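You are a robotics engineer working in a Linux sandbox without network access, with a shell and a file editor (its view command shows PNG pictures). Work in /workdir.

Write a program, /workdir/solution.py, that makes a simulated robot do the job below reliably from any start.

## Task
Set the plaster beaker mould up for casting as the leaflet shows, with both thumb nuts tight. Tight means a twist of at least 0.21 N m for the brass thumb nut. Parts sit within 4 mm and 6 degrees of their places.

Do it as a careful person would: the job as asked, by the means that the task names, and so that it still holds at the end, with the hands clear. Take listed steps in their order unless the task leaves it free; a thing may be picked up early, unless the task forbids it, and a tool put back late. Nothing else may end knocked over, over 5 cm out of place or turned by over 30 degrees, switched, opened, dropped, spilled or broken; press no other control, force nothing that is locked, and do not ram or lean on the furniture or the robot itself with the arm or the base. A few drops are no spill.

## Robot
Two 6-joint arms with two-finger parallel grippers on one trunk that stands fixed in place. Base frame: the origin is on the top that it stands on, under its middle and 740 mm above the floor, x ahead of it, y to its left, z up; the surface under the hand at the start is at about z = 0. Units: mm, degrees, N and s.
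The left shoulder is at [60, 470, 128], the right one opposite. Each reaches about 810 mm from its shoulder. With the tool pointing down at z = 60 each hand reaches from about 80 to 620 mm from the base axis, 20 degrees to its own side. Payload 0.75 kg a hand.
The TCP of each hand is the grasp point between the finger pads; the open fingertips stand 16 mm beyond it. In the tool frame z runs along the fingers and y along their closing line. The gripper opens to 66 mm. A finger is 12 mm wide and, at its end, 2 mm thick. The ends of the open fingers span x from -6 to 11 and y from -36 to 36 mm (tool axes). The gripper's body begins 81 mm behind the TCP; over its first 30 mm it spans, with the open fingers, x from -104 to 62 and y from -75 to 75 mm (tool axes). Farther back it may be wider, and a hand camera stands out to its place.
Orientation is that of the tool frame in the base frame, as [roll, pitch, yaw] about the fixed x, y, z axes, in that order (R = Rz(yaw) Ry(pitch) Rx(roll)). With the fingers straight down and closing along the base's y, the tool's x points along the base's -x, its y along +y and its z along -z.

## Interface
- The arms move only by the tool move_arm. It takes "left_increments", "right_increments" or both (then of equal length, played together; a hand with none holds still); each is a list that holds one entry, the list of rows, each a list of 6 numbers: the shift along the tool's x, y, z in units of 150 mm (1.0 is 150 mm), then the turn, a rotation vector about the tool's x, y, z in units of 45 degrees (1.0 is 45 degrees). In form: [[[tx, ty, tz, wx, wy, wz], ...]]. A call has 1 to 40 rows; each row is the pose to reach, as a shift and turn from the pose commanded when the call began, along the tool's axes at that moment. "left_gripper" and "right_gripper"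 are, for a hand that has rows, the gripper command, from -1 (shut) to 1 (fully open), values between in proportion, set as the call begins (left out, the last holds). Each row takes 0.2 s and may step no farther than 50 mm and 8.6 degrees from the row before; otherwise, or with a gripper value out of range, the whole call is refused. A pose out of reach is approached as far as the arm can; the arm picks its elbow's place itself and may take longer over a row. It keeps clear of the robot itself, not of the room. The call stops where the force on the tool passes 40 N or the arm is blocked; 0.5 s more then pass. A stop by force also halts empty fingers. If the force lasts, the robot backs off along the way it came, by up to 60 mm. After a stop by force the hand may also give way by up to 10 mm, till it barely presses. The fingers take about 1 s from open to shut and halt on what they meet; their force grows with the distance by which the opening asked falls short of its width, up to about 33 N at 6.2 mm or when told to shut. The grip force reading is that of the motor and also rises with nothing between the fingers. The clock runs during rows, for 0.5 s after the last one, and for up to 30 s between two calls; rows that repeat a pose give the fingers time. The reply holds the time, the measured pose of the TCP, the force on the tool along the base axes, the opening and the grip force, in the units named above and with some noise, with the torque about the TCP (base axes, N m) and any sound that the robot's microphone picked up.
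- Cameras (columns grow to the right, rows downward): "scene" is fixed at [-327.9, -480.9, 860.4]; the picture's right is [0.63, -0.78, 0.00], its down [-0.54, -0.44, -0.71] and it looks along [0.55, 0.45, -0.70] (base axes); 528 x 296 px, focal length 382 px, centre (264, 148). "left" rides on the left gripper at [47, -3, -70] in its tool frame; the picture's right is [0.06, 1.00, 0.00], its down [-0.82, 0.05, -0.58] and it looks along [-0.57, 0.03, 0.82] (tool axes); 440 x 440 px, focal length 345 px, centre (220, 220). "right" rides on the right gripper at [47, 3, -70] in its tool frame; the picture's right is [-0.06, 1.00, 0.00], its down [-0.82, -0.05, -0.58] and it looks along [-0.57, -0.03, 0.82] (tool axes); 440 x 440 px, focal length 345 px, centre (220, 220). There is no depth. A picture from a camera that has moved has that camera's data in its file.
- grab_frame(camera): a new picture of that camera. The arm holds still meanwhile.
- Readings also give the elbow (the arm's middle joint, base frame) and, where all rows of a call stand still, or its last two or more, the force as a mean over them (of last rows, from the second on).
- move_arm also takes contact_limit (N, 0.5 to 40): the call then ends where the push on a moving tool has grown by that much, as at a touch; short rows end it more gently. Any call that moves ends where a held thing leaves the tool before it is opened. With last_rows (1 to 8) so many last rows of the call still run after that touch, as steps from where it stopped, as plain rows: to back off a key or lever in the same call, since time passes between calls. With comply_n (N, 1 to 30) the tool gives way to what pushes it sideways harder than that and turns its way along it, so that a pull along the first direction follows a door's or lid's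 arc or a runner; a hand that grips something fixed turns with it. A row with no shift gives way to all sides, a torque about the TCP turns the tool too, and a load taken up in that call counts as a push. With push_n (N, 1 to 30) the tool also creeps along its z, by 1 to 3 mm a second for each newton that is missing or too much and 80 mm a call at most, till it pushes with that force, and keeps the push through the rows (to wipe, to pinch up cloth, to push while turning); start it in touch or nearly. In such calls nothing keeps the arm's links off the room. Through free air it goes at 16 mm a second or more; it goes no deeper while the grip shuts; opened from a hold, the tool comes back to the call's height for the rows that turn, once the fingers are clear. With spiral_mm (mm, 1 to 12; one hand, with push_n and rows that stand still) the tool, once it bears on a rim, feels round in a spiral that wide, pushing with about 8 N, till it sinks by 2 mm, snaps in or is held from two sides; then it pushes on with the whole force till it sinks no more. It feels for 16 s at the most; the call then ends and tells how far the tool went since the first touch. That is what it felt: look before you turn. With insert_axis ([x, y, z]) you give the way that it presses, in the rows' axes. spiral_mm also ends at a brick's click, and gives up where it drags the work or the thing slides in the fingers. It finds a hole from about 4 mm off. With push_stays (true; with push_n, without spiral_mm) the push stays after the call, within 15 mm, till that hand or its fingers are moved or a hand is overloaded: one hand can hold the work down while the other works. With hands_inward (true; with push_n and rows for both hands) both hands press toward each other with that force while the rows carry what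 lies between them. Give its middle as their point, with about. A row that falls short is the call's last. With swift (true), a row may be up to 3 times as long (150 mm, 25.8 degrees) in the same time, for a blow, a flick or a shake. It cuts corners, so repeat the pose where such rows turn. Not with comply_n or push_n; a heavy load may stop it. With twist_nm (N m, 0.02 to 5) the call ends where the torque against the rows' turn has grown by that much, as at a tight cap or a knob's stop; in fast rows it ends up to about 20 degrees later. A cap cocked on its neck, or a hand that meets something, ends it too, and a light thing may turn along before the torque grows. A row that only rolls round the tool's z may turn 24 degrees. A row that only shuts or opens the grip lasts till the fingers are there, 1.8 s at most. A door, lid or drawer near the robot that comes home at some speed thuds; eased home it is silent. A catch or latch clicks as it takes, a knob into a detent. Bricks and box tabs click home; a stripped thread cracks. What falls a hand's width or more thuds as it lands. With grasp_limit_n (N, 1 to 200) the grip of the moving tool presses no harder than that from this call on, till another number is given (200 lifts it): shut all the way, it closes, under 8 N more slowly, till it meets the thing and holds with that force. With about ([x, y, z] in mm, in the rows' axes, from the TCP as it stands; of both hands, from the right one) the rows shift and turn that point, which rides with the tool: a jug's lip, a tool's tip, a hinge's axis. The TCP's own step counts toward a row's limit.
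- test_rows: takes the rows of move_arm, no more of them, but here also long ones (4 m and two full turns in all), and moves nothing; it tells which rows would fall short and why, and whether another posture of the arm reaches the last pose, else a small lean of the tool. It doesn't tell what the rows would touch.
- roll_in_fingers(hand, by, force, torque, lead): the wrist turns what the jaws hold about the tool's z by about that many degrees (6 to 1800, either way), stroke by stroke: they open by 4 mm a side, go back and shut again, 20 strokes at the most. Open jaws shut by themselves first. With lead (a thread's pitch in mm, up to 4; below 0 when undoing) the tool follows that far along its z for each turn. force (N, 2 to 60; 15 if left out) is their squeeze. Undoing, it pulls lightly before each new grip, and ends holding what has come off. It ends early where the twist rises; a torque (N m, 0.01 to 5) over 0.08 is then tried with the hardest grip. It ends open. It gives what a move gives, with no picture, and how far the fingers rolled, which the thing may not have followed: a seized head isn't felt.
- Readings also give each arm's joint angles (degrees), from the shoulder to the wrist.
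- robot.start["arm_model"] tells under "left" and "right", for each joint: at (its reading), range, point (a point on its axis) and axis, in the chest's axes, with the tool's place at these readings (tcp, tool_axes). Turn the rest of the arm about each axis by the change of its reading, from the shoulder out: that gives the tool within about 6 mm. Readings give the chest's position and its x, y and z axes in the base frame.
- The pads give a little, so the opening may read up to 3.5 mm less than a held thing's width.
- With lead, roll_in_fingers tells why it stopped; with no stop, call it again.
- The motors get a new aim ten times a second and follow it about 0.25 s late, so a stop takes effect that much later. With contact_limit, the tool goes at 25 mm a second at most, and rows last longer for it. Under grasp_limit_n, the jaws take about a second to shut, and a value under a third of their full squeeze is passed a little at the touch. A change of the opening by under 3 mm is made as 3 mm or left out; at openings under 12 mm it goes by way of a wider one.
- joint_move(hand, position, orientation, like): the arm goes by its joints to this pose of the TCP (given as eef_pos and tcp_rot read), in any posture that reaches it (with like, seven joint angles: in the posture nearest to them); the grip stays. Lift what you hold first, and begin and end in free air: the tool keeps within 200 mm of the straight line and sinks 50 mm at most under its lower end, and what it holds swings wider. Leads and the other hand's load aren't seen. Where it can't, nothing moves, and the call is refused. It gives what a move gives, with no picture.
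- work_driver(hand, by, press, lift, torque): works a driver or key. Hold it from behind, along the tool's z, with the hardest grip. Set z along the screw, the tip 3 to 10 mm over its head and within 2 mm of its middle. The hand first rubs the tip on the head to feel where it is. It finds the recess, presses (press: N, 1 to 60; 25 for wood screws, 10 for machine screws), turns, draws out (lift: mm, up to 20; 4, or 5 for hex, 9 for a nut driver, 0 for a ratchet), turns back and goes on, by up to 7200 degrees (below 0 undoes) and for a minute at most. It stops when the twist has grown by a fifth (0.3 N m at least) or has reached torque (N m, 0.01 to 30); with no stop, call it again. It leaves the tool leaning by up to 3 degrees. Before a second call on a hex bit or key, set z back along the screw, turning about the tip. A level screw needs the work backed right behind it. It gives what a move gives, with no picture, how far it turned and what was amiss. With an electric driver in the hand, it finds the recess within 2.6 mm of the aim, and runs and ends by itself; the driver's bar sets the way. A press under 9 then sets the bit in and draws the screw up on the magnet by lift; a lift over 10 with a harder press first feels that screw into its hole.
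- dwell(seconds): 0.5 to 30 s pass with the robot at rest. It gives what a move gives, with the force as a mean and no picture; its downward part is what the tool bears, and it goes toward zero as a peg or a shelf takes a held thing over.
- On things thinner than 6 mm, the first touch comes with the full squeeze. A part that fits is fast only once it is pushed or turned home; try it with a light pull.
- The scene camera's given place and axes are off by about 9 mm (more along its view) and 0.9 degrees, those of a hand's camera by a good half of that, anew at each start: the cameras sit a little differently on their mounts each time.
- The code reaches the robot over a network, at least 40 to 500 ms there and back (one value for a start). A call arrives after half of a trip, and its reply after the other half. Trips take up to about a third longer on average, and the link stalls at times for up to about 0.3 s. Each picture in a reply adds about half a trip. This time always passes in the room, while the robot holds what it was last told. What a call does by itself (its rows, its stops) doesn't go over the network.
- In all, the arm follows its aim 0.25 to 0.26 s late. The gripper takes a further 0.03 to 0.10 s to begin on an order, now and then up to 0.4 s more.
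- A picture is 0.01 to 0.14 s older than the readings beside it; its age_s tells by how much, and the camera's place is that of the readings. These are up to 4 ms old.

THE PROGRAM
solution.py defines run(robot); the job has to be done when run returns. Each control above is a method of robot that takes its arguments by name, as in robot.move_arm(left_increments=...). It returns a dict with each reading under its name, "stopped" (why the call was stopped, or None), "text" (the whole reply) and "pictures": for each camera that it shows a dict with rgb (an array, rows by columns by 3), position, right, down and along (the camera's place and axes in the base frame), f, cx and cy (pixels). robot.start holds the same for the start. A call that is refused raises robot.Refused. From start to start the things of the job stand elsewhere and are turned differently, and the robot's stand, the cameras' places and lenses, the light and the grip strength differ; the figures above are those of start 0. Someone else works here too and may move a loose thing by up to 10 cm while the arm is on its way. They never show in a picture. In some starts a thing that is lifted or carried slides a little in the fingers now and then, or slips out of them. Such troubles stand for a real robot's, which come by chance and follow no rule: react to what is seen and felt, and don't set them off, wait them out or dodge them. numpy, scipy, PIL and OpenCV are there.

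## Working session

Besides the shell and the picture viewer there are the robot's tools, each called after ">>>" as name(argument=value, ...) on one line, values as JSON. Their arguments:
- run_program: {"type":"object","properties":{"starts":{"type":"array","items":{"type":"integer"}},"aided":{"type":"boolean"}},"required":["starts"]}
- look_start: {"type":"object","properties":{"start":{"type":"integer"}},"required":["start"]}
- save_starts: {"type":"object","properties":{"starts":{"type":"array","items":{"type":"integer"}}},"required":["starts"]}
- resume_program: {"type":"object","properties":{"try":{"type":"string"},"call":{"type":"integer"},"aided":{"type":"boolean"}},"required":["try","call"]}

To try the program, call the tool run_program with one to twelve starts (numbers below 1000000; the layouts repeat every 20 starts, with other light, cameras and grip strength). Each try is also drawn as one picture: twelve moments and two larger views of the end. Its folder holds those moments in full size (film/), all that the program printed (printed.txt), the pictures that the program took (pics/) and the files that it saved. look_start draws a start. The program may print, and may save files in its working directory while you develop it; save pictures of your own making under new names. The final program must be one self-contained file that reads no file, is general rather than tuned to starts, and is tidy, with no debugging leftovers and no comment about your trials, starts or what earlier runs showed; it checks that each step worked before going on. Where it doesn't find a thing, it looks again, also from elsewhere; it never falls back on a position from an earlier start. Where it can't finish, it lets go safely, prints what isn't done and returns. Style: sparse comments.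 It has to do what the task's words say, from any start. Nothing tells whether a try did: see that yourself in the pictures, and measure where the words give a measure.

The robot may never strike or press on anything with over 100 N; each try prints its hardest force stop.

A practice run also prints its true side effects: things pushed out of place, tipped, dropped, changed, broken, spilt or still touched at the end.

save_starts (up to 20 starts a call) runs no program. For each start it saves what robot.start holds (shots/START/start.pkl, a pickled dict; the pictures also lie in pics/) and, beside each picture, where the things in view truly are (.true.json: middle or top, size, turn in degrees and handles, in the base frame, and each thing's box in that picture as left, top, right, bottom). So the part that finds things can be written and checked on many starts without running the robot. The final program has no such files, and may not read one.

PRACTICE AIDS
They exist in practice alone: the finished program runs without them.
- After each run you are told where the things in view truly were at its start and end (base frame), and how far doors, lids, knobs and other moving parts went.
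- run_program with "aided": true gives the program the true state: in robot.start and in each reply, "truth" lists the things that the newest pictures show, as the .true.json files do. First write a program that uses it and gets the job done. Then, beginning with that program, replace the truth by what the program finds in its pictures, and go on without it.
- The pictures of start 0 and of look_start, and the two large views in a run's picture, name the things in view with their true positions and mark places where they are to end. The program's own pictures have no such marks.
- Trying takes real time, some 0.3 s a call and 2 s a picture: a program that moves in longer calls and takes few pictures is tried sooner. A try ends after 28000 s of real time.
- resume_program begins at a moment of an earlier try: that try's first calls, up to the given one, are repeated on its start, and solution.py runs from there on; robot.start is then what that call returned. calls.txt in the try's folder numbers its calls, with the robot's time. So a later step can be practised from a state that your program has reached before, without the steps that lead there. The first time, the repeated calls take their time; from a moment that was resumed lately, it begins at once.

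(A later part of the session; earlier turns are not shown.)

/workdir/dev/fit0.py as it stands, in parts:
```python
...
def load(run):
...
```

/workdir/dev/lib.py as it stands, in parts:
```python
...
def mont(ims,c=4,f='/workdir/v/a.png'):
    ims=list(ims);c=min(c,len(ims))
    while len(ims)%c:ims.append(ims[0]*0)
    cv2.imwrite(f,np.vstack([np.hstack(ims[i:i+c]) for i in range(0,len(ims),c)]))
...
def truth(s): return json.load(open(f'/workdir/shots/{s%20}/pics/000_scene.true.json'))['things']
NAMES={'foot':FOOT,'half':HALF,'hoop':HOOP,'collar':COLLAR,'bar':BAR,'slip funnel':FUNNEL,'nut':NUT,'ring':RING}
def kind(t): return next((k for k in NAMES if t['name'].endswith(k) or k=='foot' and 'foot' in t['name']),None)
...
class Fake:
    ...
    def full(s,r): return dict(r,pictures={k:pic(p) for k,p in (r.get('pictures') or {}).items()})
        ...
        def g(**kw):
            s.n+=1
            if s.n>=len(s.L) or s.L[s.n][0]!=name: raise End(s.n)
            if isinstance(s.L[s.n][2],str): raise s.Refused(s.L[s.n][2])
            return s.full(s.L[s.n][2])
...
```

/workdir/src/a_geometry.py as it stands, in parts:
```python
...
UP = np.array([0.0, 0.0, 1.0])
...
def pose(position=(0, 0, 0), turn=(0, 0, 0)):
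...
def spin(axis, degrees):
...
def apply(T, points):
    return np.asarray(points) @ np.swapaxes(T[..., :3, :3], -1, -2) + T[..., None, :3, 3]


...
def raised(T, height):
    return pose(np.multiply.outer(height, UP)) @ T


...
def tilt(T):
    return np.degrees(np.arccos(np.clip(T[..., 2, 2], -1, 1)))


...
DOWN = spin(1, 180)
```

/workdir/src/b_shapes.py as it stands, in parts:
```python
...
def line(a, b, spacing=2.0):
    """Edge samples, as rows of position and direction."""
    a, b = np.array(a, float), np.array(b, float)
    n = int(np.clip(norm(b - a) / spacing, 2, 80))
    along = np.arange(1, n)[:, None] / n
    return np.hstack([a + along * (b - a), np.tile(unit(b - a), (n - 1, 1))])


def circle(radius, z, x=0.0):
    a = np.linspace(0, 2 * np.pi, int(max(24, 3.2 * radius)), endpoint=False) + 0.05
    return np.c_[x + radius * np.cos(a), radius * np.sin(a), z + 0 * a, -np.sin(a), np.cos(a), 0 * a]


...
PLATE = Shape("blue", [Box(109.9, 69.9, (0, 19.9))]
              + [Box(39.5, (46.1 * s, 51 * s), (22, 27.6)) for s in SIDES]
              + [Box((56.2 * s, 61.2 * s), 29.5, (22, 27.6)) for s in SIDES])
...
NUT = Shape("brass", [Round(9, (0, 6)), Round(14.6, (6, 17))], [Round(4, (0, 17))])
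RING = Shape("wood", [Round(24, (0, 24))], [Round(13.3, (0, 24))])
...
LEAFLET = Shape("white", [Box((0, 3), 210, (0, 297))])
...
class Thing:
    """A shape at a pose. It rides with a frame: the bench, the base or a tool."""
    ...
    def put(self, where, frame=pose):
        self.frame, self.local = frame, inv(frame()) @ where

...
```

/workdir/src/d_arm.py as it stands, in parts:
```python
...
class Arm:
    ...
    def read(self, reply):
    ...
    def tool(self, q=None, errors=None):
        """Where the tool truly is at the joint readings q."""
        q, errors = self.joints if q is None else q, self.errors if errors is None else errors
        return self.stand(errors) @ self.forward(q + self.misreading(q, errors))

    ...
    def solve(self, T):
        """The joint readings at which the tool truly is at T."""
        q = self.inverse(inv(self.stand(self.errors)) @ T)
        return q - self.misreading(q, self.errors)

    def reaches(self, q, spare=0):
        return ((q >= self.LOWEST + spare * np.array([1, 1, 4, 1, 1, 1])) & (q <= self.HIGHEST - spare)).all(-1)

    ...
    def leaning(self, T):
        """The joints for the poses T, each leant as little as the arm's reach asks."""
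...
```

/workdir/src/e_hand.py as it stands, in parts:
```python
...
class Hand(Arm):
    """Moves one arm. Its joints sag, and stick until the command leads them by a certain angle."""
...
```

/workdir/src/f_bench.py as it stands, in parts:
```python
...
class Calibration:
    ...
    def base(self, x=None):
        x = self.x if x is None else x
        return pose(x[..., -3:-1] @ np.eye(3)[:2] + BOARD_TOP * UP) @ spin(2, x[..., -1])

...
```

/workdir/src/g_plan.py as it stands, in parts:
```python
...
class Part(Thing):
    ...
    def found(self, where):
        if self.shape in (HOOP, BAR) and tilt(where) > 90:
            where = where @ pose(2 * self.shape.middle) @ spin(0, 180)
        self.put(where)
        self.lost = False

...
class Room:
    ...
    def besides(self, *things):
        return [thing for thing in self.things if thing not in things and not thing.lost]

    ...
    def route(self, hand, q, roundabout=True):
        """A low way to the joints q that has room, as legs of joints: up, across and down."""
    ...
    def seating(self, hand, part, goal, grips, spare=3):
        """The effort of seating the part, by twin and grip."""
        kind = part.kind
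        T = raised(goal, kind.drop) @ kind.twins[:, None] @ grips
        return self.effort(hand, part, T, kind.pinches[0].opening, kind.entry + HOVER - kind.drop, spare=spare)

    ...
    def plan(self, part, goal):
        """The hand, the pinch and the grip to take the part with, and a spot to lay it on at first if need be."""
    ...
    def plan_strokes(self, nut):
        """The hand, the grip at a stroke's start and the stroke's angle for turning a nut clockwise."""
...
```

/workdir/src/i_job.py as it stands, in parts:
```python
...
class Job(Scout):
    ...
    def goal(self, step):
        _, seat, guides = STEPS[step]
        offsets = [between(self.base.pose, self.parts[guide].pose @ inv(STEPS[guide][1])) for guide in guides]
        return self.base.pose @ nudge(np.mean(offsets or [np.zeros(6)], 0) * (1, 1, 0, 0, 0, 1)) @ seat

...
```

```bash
sub('h','''        if not hand.reaches(q, -2):
            raise Trouble(f"a place is out of the {hand.side} arm's reach")
''','',"q = q[hand.reaches(q, 8)]","q = q[hand.reaches(q, 3)]",
'''    def survey(self):''','''    def another_view(self, hand, thing, target, distance, views):
        """Looks at a thing's place from near by, where nothing is in the way, and unlike the views so far."""
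        spots = target + 0.2 * thing.shape.size * spin(2, np.arange(0, 360, 90))[:, :3, 0]

        def worth(cameras, q):
            eyes = cameras[:, :3, 3]
            value = -norm((q - hand.joints) * (1, 1, 1, 1, 1, 0.3), axis=1) - 150 * step(unit(eyes - target)[:, 2], 0.7, 0)
            for view in views:
                value -= 150 * step(unit(eyes - target) @ unit(view.camera[:3, 3] - target), 0.6, 1)
            for other, spot in product(self.besides(thing), spots):
                back = inv(other.pose)
                value -= 25 * other.shape.hides(apply(back, eyes), point(back, spot))
            return value

        return self.view_of(hand, target, distance * np.array([1, 1.15, 1.3]), worth)

    def views_round(self, thing, target, distance, count):
        views = []
        for hand in sorted(count * self.hands, key=lambda hand: norm(hand.shoulder - target)):
            views += self.another_view(hand, thing, target, distance, views) if len(views) < count else []
        return views

    def bench_views(self, thing):
        return [view for side, (x, y) in product(SIDES, [(200, 330), (430, 330), (430, 90), (200, 90)])
                for view in self.views_round(thing, np.array([x, y * side, 30.0]), 300, 1)]

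    def survey(self):''',
('    def search(self, shape, turns','    def levelled'),'',
('    def find_parts(','    def refit('),'''    def find_parts(self, views, parts):
        order = [FOOT, HALF, COLLAR, BAR, HOOP, FUNNEL, NUT]
        self.things += parts
        for part in sorted(parts, key=lambda part: order.index(part.shape)):
            for fit in search(part.shape, views, self.besides(), part.kind.turns)[:1]:
                if fit.quality > GOOD_FIT:
                    part.found(self.levelled(fit, self.besides()))
            for fit in search(RING, views, self.besides(), [0])[:1] if part.shape is FUNNEL else []:
                if fit.quality > GOOD_FIT:
                    self.things.append(Thing(RING, self.levelled(fit, self.besides())))
        self.level += [thing.middle[:2] for thing in self.besides() if tilt(thing.pose) < 2 and thing.pose[2, 3] > 8]

    def relocate(self, part):
        """Finds a lost part, looking where it was and then all over the bench."""
        def hunt(views):
            return search(part.shape, views, self.besides(), part.kind.turns, True) if views else []

        was, tried = part.middle, []
        views = self.views_round(part, np.minimum(was, (np.inf, np.inf, 70)), 290, 2) if was[2] > 0 else []
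        for attempt in range(4):
            views += self.bench_views(part) if attempt == 1 else []
            places = [point(fit.pose, part.shape.middle) for fit in hunt(views) if fit.quality > 0.35]
            for place in [place for place in places if all(norm(place - other) > 40 for other in tried)][:1]:
                close = self.views_round(part, place, 130 + 0.55 * part.shape.size, 3)
                for fit in hunt(close)[:1]:
                    if fit.quality > GOOD_FIT:
                        return part.found(self.levelled(fit, self.besides()) if tilt(fit.pose) < 10 else fit.pose)
                views, tried = views + close, tried + [place]
        raise Trouble(f"the {part.name} is not in sight")

''')
sub('i',('STEPS = {','    def tighten'),'''STEPS = {
    "foot block": ("foot block", pose((0, 0, 22)), []),
    "rear half": ("half", pose((0, -0.6, 42)), ["foot block"]),
    "front half": ("half", pose((0, 0.3, 42), (0, 0, 180)), ["rear half"]),
    "hoop": ("hoop", pose((0, -0.15, 90)), ["rear half", "front half"]),
    "collar": ("collar", pose((0, 0, 107)), ["hoop"]),
    "bar": ("bar", pose((0, 0, 145)), []),
    "first nut": ("nut", pose((STUD_X, 0, 160)), []),
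    "second nut": ("nut", pose((-STUD_X, 0, 160)), []),
    "funnel": ("funnel", pose((0, 0, 137)), ["bar"]),
}
PITCH, TIGHT, WRIST_FRICTION = 1.25, 0.21, 0.05
SEATED, MOST_TRIES = 3.3, 16


class Job(Scout):
    def __init__(self, hands):
        super().__init__(hands)
        self.parts = {step: Part(name) for step, (name, _, _) in STEPS.items()}
        self.done = set()

    def pending(self):
        return [step for step in STEPS if step not in self.done]

    def goal(self, step):
        _, seat, guides = STEPS[step]
        offsets = [between(self.base.pose, self.parts[guide].pose @ inv(STEPS[guide][1])) for guide in guides]
        return self.base.pose @ nudge(np.mean(offsets or [np.zeros(6)], 0) * (1, 1, 0, 0, 0, 1)) @ seat

    def offset(self, step):
        """How far the worst point of a step's part is beside and above its seat."""
        part, goal = self.parts[step], self.goal(step)
        off = apply(part.nearest_twin(goal), part.shape.outer) - apply(goal, part.shape.outer)
        return norm(off[:, :2], axis=1).max(), off[:, 2].max()

    def take(self, hand, part, pinch, grip):
        views = []
        for height in (56, 0):
            self.go(hand, hand.leaning(raised(backed(part.pose @ grip, APPROACH), height)), opening=pinch.opening)
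            views.append(hand.look())
            fit = self.refit(part, views[-1:], 3, 4)
            if fit.quality < 0.45:
                raise Trouble(f"the {part.name} isn't where it was")
            part.put(fit.pose)
        both = self.refit(part, views, 2, 3)
        part.put(self.levelled(both if both.quality > fit.quality - 0.15 else fit, self.besides(part)))
        hand.slide(backed(part.pose @ grip, APPROACH - 8))
        hand.slide(part.pose @ grip, 8)
        part.pinch = pinch
        hand.grip(0, grasp_limit_n=part.kind.squeeze)
        if not max(2, pinch.width - 6) < hand.width < min(pinch.width + 9, pinch.opening - 4):
            hand.grip(pinch.opening)
            raise Trouble(f"the grip missed the {part.name}")
        hand.held = part
        part.put(part.pose, hand.tool)
        part.local[1, 3] -= (part.local @ grip)[1, 3]
        hand.slide(raised(hand.tool(), 26), 10)
        self.see_held(hand, hand.look())

    def see_held(self, hand, view):
        fit = self.refit(hand.held, [view], 2, 3)
        if fit.quality < 0.75:
            wider = self.refit(hand.held, [view], 5, 10)
            fit = wider if wider.quality > fit.quality + 0.1 else fit
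        if fit.quality < 0.35:
            raise Trouble(f"the {hand.held.name} doesn't show in the grip")
        hand.held.put(fit.pose, hand.tool)

    def release(self, hand):
        part, hand.held = hand.held, None
        part.put(part.pose)
        hand.relax()
        hand.grip(part.pinch.opening)
        hand.slide(hand.tool(hand.leaning(backed(hand.tool(), APPROACH - 4))))

    def lay(self, hand, spot=None):
        """Lays the held part on a free spot."""
        part = hand.held
        grip, cost = inv(part.local), np.inf
        if spot is not None:
            costs = self.effort(hand, part, spot @ part.kind.twins @ grip, part.pinch.opening, floor=0, spare=0)
            cost, spot = costs.min(), spot @ part.kind.twins[costs.argmin()]
        if np.isinf(cost):
            cost, spot = self.laying(hand, part, grip, part.pinch.opening)
        if np.isinf(cost):
            raise Trouble(f"there is no place to lay the {part.name}")
        self.go(hand, hand.leaning(raised(spot @ grip, 22)))
        self.set_down(hand, spot @ grip, 8)

    def set_down(self, hand, T, height):
        part = hand.held
        hand.slide(raised(T, height), 8)
        hand.lower(lambda height: raised(T, height), part.local[:3, 3], 0, np.inf, -16)
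        self.release(hand)
        part.lost = tilt(part.pose) > 8

    def seat(self, hand, step):
        """Sets the held part on its seat. A half comes in from the side with its foot ahead, the hoop far wall first."""
        part, kind = hand.held, hand.held.kind
        costs = self.seating(hand, part, self.goal(step), inv(part.local), -1)[:, 0]
        if np.isinf(costs.min()):
            raise Trouble(f"the {part.name} can't be seated in this grip")
        rolls = hand.solve(self.goal(step) @ kind.twins @ inv(part.local))[:, 5]
        twin = kind.twins[np.argmin(costs + abs(rolls - hand.joints[5]) / 60)]
        half, hoop = part.shape is HALF, part.shape is HOOP
        wall = np.round((twin @ inv(part.local))[:3, 3] / (75, 60, np.inf))
        slant = pose(turn=(4 * wall[1], -3.2 * wall[0], 0) if hoop else (-1.2 * half, 0, 0))

        def tool(height):
            aside = half * np.interp(height, (3, 13, 25, 40), (0, 3, 3, 9))
            return self.goal(step) @ pose((0, aside, height)) @ slant @ twin @ inv(part.local)

        self.go(hand, hand.leaning(tool(kind.entry + HOVER + (18 if half else 12))))
        for _ in range(3):
            view = hand.look()
            self.see_held(hand, view)
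            self.calibration.see_base(view, self.besides(self.base))
            hand.slide(tool(kind.entry + HOVER), 8)
            hand.lower(tool, part.local[:3, 3], 3 if half else kind.entry, kind.drop + SEATED, kind.drop or -10, hoop)
            self.see_held(hand, hand.look())
            print(" low", len(_L), np.round(self.offset(step), 1), between(self.goal(step), part.pose)[2].round(1), end=";")
            if self.offset(step)[1] < (24.5 if hoop else 5.5):
                return self.release(hand)
            hand.relax()
            hand.wiggle(1.5, -6)
            hand.slide(tool(kind.entry + HOVER + 3), 6)
        raise Trouble(f"the {part.name} doesn't go home")

    def press(self, hoop):
        """Presses the high side of a stuck hoop down with the shut fingertips."""
        slope = hoop.pose[2, :2]
        side = 1 if slope[1] > 0 else -1
        place = np.array([40 * slope[0] / max(norm(slope), 0.04), 46.5 * side, 18])
        top, opposite = point(hoop.pose, place), point(hoop.pose, place * (-1, -1, 1))
        tip = np.array([2.7, 0, FINGER_TIP])
        T = pose(top + 20 * UP) @ spin(2, heading(hoop.pose) + np.array([90, 270])) @ DOWN @ pose(-tip)
        options = [(hand, q) for hand in self.hands for q in hand.leaning(T)]
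        costs = [self.effort(hand, hoop, raised(hand.tool(q[None]), -20), 0, 0, spare=0)[0] for hand, q in options]
        if np.isinf(min(costs)):
            raise Trouble("no hand can press the hoop")
        hand, q = options[np.argmin(costs)]
        T = pose(top - point(hand.tool(q), tip)) @ hand.tool(q)
        self.go(hand, hand.leaning(raised(T, 25)), opening=0)
        hand.slide(raised(T, 7), 8)
        depth = max(opposite[2] - 10, self.goal("hoop")[2, 3] + 19) - top[2]
        hand.lower(lambda height: raised(T, height), tip, 2, np.inf, depth)
        hand.slide(raised(T, 15))
        return hand

    def inspect(self, hand, step):
        """Looks at a part on the base, and from a second side if it isn't plainly home."""
        part, views = self.parts[step], []
        top = point(self.goal(step), part.shape.middle * (1, 1, 2))
        part.lost = True
        for _ in range(2):
            views += self.another_view(hand, part, top, max(170, part.shape.size), views)
            if not views:
                break
            self.calibration.see_base(views[-1], self.besides(self.base) + [part])
            goal = self.goal(step)
            part.put(part.nearest_twin(goal))
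            fit = self.refit(part, views, 2, 3, blend(part.pose, goal, [0.5, 1]))
            part.put(fit.pose, self.base.frame)
            part.lost = fit.quality < GOOD_FIT
            for guide in STEPS[step][2]:
                self.review(guide, views)
            print(" saw", len(_L), "%.2f" % fit.quality, np.round(self.offset(step), 1), between(self.goal(step), part.pose)[[0, 1, 2, 5]].round(1), end=";")
            if not part.lost and max(self.offset(step)) < SEATED:
                break

    def review(self, step, views):
        """Brings a seated part's pose up to date, and undoes its step if it has gone."""
        part = self.parts[step]
        fit = self.refit(part, views, 1.5, 1)
        if fit.count > 120 and fit.quality > GOOD_FIT:
            part.put(fit.pose, self.base.frame)
        elif fit.count > 200 and fit.quality < 0.3:
            part.lost = True
            self.done.discard(step)

''',('    def install(',None),'''    def advance(self, step):
        """Does the next thing that a step needs."""
        part = self.parts[step]
        if part.lost:
            return self.relocate(part)
        beside, above = self.offset(step)
        if max(beside, above) < SEATED:
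            part.put(part.nearest_twin(self.goal(step)), self.base.frame)
            if part.shape is NUT:
                self.tighten(part)
            print(" DONE", step, len(_L))
            self.done.add(step)
        elif part.shape is HOOP and beside < 6 and above < 26.5:
            self.inspect(self.press(part), step)
        else:
            hand, pinch, grip, spot = self.plan(part, self.goal(step))
            print(hand.side[0], "l%d" % tilt(grip @ DOWN), "" if spot is None else "relay%d" % tilt(spot), end="")
            self.take(hand, part, pinch, grip)
            if spot is None:
                self.seat(hand, step)
                self.inspect(hand, step)
            else:
                self.lay(hand, spot)

    def let_go(self):
        """Lays down what a hand still holds: on a free spot, or else right below."""
        for hand in self.hands:
            part = hand.held
            for spot_wanted in (True, False):
                try:
                    if hand.held and hand.width > max(2, part.pinch.width / 3):
                        height = apply(part.pose, part.shape.outer)[:, 2].min() - BOARD_TOP
                        self.lay(hand) if spot_wanted else self.set_down(hand, raised(hand.tool(), -height), height)
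                except Trouble:
                    continue
            if hand.held:
                part.put(part.pose)
                hand.held, part.lost = None, True

    def work(self):
        views = self.survey()
        self.find_base(views)
        self.find_parts(views, list(self.parts.values()))
        self.find_label(views)
        tries = Counter()
        while self.pending():
            step = self.pending()[0]
            tries[step] += 1
            if tries[step] > MOST_TRIES:
                raise Trouble(f"the {step} can't be brought home")
            try:
                for part in [part for part in self.parts.values() if part.lost]:
                    self.relocate(part)
                    print(" found", len(_L), part.middle.round(), round(tilt(part.pose)), end=";")
                self.advance(step)
            except Trouble as trouble:
                print(" !", len(_L), str(trouble)[-95:][:50] if "row" in str(trouble) else trouble, end=";")
                self.let_go()
                self.parts[step].lost = True
        for hand in self.hands:
            self.park(hand)


def run(robot):
    hands = [Hand(robot, side) for side in ("left", "right")]
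    hands[0].other, hands[1].other = hands[::-1]
    Job(hands).work()

''','''        if part.lost:
            return self.relocate(part)
''','')
s=open('/workdir/src/i_job.py').read().replace('nut.kind.opening','pinch.opening').replace('nut.kind.width','pinch.width').replace('''        twists = []
''','''        pinch, twists = nut.kind.pinches[0], []
''');open('/workdir/src/i_job.py','w').write(s)
sub('h','''        """The fitted pose, or the level one next to it if that suits as well."""
''','''        """The fitted pose, or the level one next to it if that suits as well."""
        if tilt(fit.pose) > 25:
            return fit.pose
''','self.levelled(fit, self.besides()) if tilt(fit.pose) < 10 else fit.pose','self.levelled(fit, self.besides())')
EOF
python3 /tmp/e.py; sh dev/build.sh dev/tail.py; cat dev/plan.py
```

```text
exec(open('/workdir/dev/lib.py').read())
NM={'foot':'foot block','slip funnel':'funnel'}
def room_of(s):
    start=pickle.load(open(f'/workdir/shots/{s}/start.pkl','rb'));H=[Arm(h,start) for h in('left','right')]
    for h in H:h.held=None
    R=Room(H);tr=truth(s);bd=[t for t in tr if 'board' in t['name']][0]['centre'];P=[]
    for t in tr:
        c=np.array(t['centre']);k=kind(t)
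        if 'clamp base' in t['name']: B=Thing(BASE,pose((*c[:2],12))@spin(2,t['yaw']));R.things.append(B);R.level+=list(apply(B.pose,PLATE.inner)[:,:2])
        elif 'leaflet' in t['name']: R.things.append(Thing(LEAFLET,pose(c-(96,0,133))@spin(1,27)))
        elif k:
            d=c[:2]-bd[:2];o=abs(d)-(160,370);i=o.argmax();out=np.zeros(3);out[i]=np.sign(d[i])
            T=pose(c,np.cross(UP,out)*t['tilt'])@spin(2,t['yaw'])@pose(-NAMES[k].middle)
            th=Thing(RING,T) if k=='ring' else Part(NM.get(k,k),T);R.things.append(th)
            if k!='ring':P.append(th)
            if t['tilt']<3 and T[2,3]>8:R.level.append(c[:2])
    return R,B,P
STEPS=[('foot block',pose((0,0,20))),('half',pose((0,0,40))),('half',pose((0,0,40),(0,0,180))),('hoop',pose((0,0,88))),('collar',pose((0,0,105))),('bar',pose((0,0,146))),('nut',pose((88,0,158))),('nut',pose((-88,0,158))),('funnel',pose((0,0,138)))]
if __name__=='__main__':
  for s in range(20):
    R,B,P=room_of(s);o=[];t0=time.time()
    for n,g in STEPS:
        p=next((p for p in P if p.name==n),None)
        if p is None: o.append('--');continue
        P.remove(p);txt=''
        try:
            for _ in range(3):
                h,G,spot=R.plan(p,B.pose@g);txt+='%s%d'%(h.side[0].upper(),round(tilt(G@DOWN)))
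                if spot is None:break
                txt+='(%d,%d)'%tuple(spot[:2,3]);p.put(spot)
            txt+=':%d'%R.cost
        except Trouble: txt+='FAIL'
        o.append(n[:3]+' '+txt);p.put(B.pose@g)
    print(s,' '.join(o),'%ds'%(time.time()-t0))
```

```bash
cd /workdir; cat > dev/plan.py <<'EOF'
exec(open('/workdir/dev/lib.py').read())
NM={'foot':'foot block','slip funnel':'funnel'}
class Rb: pass
def room_of(s):
    r=Rb();r.start=pickle.load(open(f'/workdir/shots/{s}/start.pkl','rb'));H=[Hand(r,h) for h in('left','right')]
    R=Job(H);tr=truth(s);bd=[t for t in tr if 'board' in t['name']][0]['centre'];R.things=[R.base]+list(R.parts.values())
    for t in tr:
        c=np.array(t['centre']);k=kind(t)
        if 'clamp base' in t['name']: R.calibration.x[-3:]=*c[:2],t['yaw'];R.level+=list(apply(R.base.pose,PLATE.inner)[:,:2])
        elif 'leaflet' in t['name']: R.things.append(Thing(LEAFLET,pose(c-(96,0,133))@spin(1,27)))
        elif k:
            d=c[:2]-bd[:2];o=abs(d)-(160,370);i=o.argmax();out=np.zeros(3);out[i]=np.sign(d[i])
            T=pose(c,np.cross(UP,out)*t['tilt'])@spin(2,t['yaw'])@pose(-NAMES[k].middle)
            if k=='ring':R.things.append(Thing(RING,T))
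            else: next(p for p in R.parts.values() if p.lost and p.name==NM.get(k,k)).found(T)
            if t['tilt']<3 and T[2,3]>8:R.level.append(c[:2])
    return R
def px(p):return tuple(np.int32([(500-p[1])*.45,(620-p[0])*.45]))
if __name__=='__main__':
  I=[]
  for s in range(20):
    R=room_of(s);o=[];t0=time.time();tr=0;im=np.full((280,450,3),255,np.uint8)
    for t in R.besides():
        for p in apply(t.pose,t.shape.creases[:,:3]):cv2.circle(im,px(p),0,(0,0,0))
    for st,p in R.parts.items():
        txt='';g=R.goal(st)
        try:
            for _ in range(4*(not p.lost)):
                h,pi,G,spot=R.plan(p,g);txt+='%s%d'%(h.side[0].upper(),round(tilt(G@DOWN)))
                if spot is None:
                    h.joints=h.solve(raised(p.pose@G,26));h.held=p;h.width=pi.width;p.put(raised(p.pose,26),h.tool)
                    c=R.seating(h,p,g,G)[:,0];t1=time.time();legs=R.route(h,h.leaning(raised(g@p.kind.twins[c.argmin()]@G,p.kind.entry+22)));tr=max(tr,time.time()-t1)
                    Q=np.vstack([l for l in legs if len(l)]);P=(h.tool(Q)@p.local)[:,:3,3]
                    if not h.reaches(Q,-3).all() or abs(np.diff(Q,axis=0)).max()>40:txt+='BAD'
                    for a,b in zip(P,P[1:]):cv2.line(im,px(a),px(b),(0,170,0) if b[2]<50 else (0,140,255) if b[2]<100 else (0,0,255),1,cv2.LINE_AA)
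                    break
                txt+='(%d)'%tilt(spot);p.put(spot)
        except Trouble as e: txt+='FAIL'+str(e)[:12]
        for h in R.hands:h.held=None
        p.found(g)
        if p.shape is NUT:
            try:h,G,sw=R.plan_strokes(p);txt+='/%s%d:%d'%(h.side[0],round(tilt(G@DOWN)),sw)
            except Trouble:txt+='/FAIL'
        o.append(p.name[:3]+' '+txt)
    print(s,' '.join(o),'%ds %.1f'%(time.time()-t0,tr));I.append(im)
  mont(I[:9],3)
EOF
python3 dev/plan.py
```

```text
Still running in the background as job /tmp/bash_jobs.1000/cad75a440d12 (pid 4447).
```

View /workdir/v/a.png

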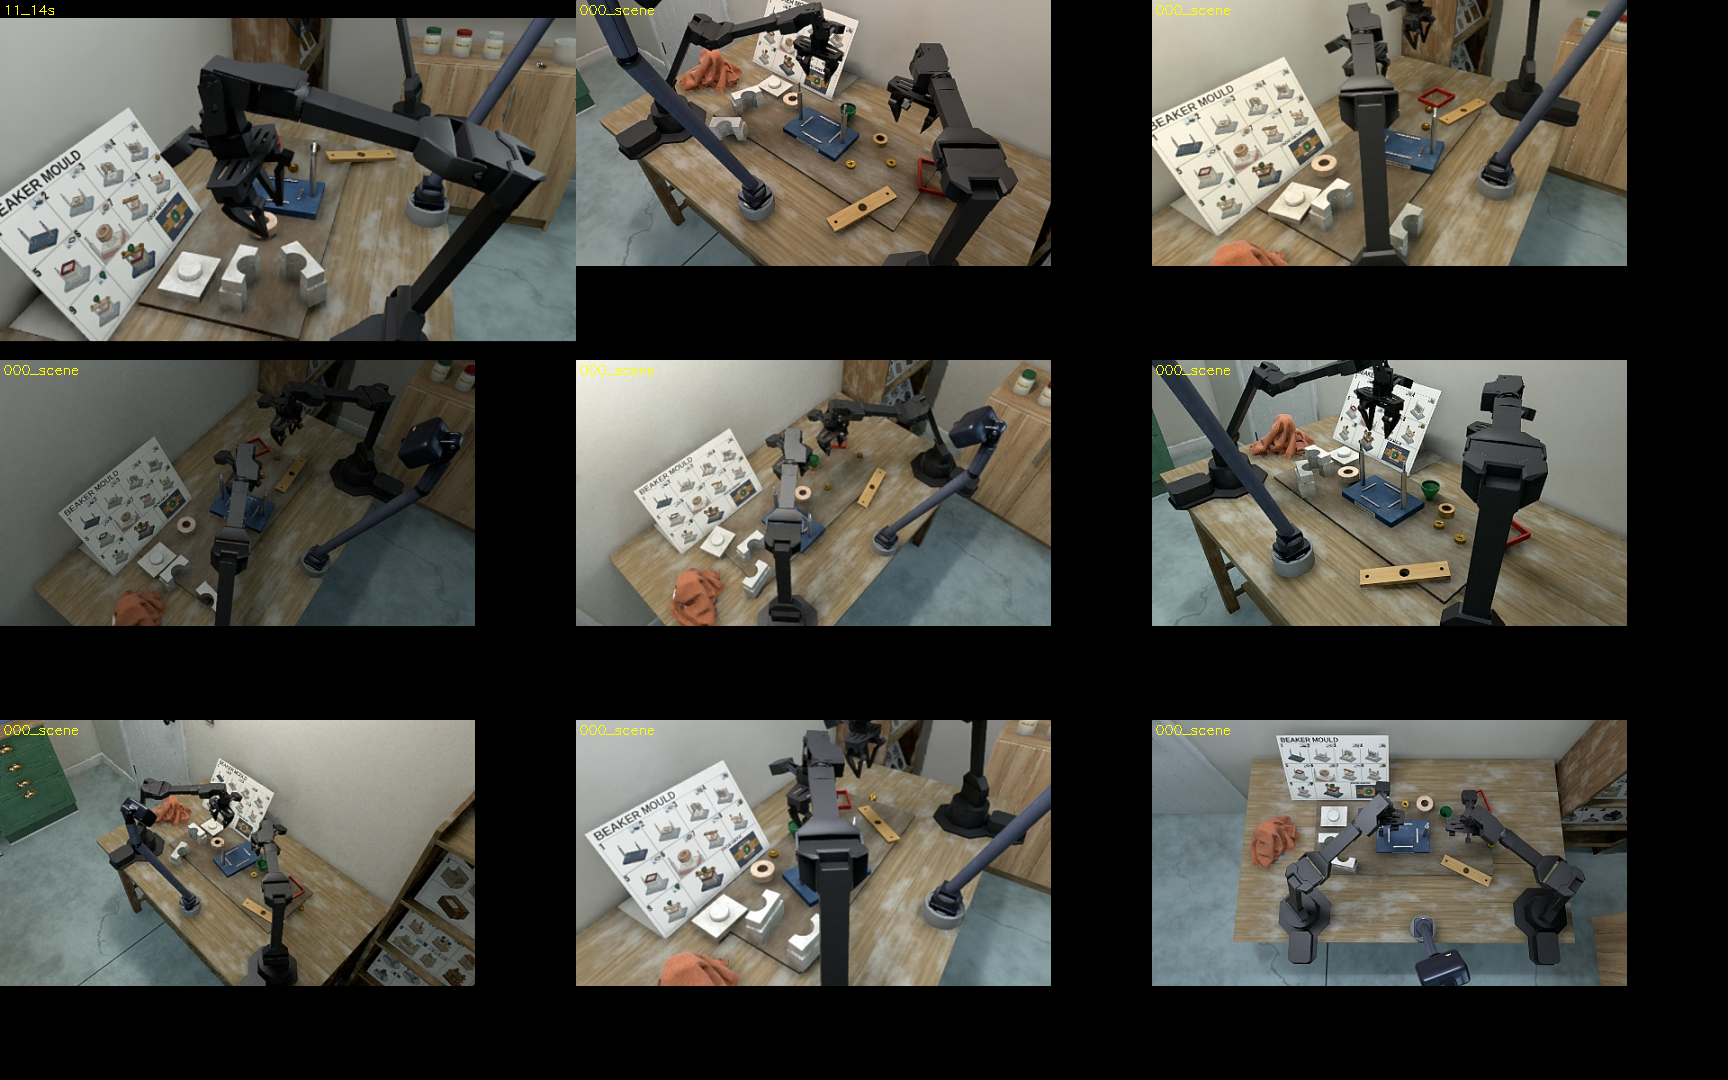

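```bash
cd /workdir; cat /tmp/bash_jobs.1000/cad75a440d12/stdout | tail -40; cat /tmp/bash_jobs.1000/cad75a440d12/rc; ps aux | grep plan.py | head; wc -l src/*.py; cat dev/plan.py
```

```text
agent     4477  0.0  0.0   4320  2640 ?        S    08:12   0:00 grep plan.py
   87 src/a_geometry.py
  178 src/b_shapes.py
  218 src/c_vision.py
   99 src/d_arm.py
  163 src/e_hand.py
  184 src/f_bench.py
  271 src/g_plan.py
  192 src/h_eyes.py
  290 src/i_job.py
 1682 total
exec(open('/workdir/dev/lib.py').read())
NM={'foot':'foot block','slip funnel':'funnel'}
class Rb: pass
def room_of(s):
    r=Rb();r.start=pickle.load(open(f'/workdir/shots/{s}/start.pkl','rb'));H=[Hand(r,h) for h in('left','right')]
    R=Job(H);tr=truth(s);bd=[t for t in tr if 'board' in t['name']][0]['centre'];R.things=[R.base]+list(R.parts.values())
    for t in tr:
        c=np.array(t['centre']);k=kind(t)
        if 'clamp base' in t['name']: R.calibration.x[-3:]=*c[:2],t['yaw'];R.level+=list(apply(R.base.pose,PLATE.inner)[:,:2])
        elif 'leaflet' in t['name']: R.things.append(Thing(LEAFLET,pose(c-(96,0,133))@spin(1,27)))
        elif k:
            d=c[:2]-bd[:2];o=abs(d)-(160,370);i=o.argmax();out=np.zeros(3);out[i]=np.sign(d[i])
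            T=pose(c,np.cross(UP,out)*t['tilt'])@spin(2,t['yaw'])@pose(-NAMES[k].middle)
            if k=='ring':R.things.append(Thing(RING,T))
            else: next(p for p in R.parts.values() if p.lost and p.name==NM.get(k,k)).found(T)
            if t['tilt']<3 and T[2,3]>8:R.level.append(c[:2])
    return R
def px(p):return tuple(np.int32([(500-p[1])*.45,(620-p[0])*.45]))
if __name__=='__main__':
  I=[]
  for s in range(20):
    R=room_of(s);o=[];t0=time.time();tr=0;im=np.full((280,450,3),255,np.uint8)
    for t in R.besides():
        for p in apply(t.pose,t.shape.creases[:,:3]):cv2.circle(im,px(p),0,(0,0,0))
    for st,p in R.parts.items():
        txt='';g=R.goal(st)
        try:
            for _ in range(4*(not p.lost)):
                h,pi,G,spot=R.plan(p,g);txt+='%s%d'%(h.side[0].upper(),round(tilt(G@DOWN)))
                if spot is None:
                    h.joints=h.solve(raised(p.pose@G,26));h.held=p;h.width=pi.width;p.put(raised(p.pose,26),h.tool)
                    c=R.seating(h,p,g,G)[:,0];t1=time.time();legs=R.route(h,h.leaning(raised(g@p.kind.twins[c.argmin()]@G,p.kind.entry+22)));tr=max(tr,time.time()-t1)
                    Q=np.vstack([l for l in legs if len(l)]);P=(h.tool(Q)@p.local)[:,:3,3]
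                    if not h.reaches(Q,-3).all() or abs(np.diff(Q,axis=0)).max()>40:txt+='BAD'
                    for a,b in zip(P,P[1:]):cv2.line(im,px(a),px(b),(0,170,0) if b[2]<50 else (0,140,255) if b[2]<100 else (0,0,255),1,cv2.LINE_AA)
                    break
                txt+='(%d)'%tilt(spot);p.put(spot)
        except Trouble as e: txt+='FAIL'+str(e)[:12]
        for h in R.hands:h.held=None
        p.found(g)
        if p.shape is NUT:
            try:h,G,sw=R.plan_strokes(p);txt+='/%s%d:%d'%(h.side[0],round(tilt(G@DOWN)),sw)
            except Trouble:txt+='/FAIL'
        o.append(p.name[:3]+' '+txt)
    print(s,' '.join(o),'%ds %.1f'%(time.time()-t0,tr));I.append(im)
  mont(I[:9],3)cat: /tmp/bash_jobs.1000/cad75a440d12/rc: No such file or directory
```

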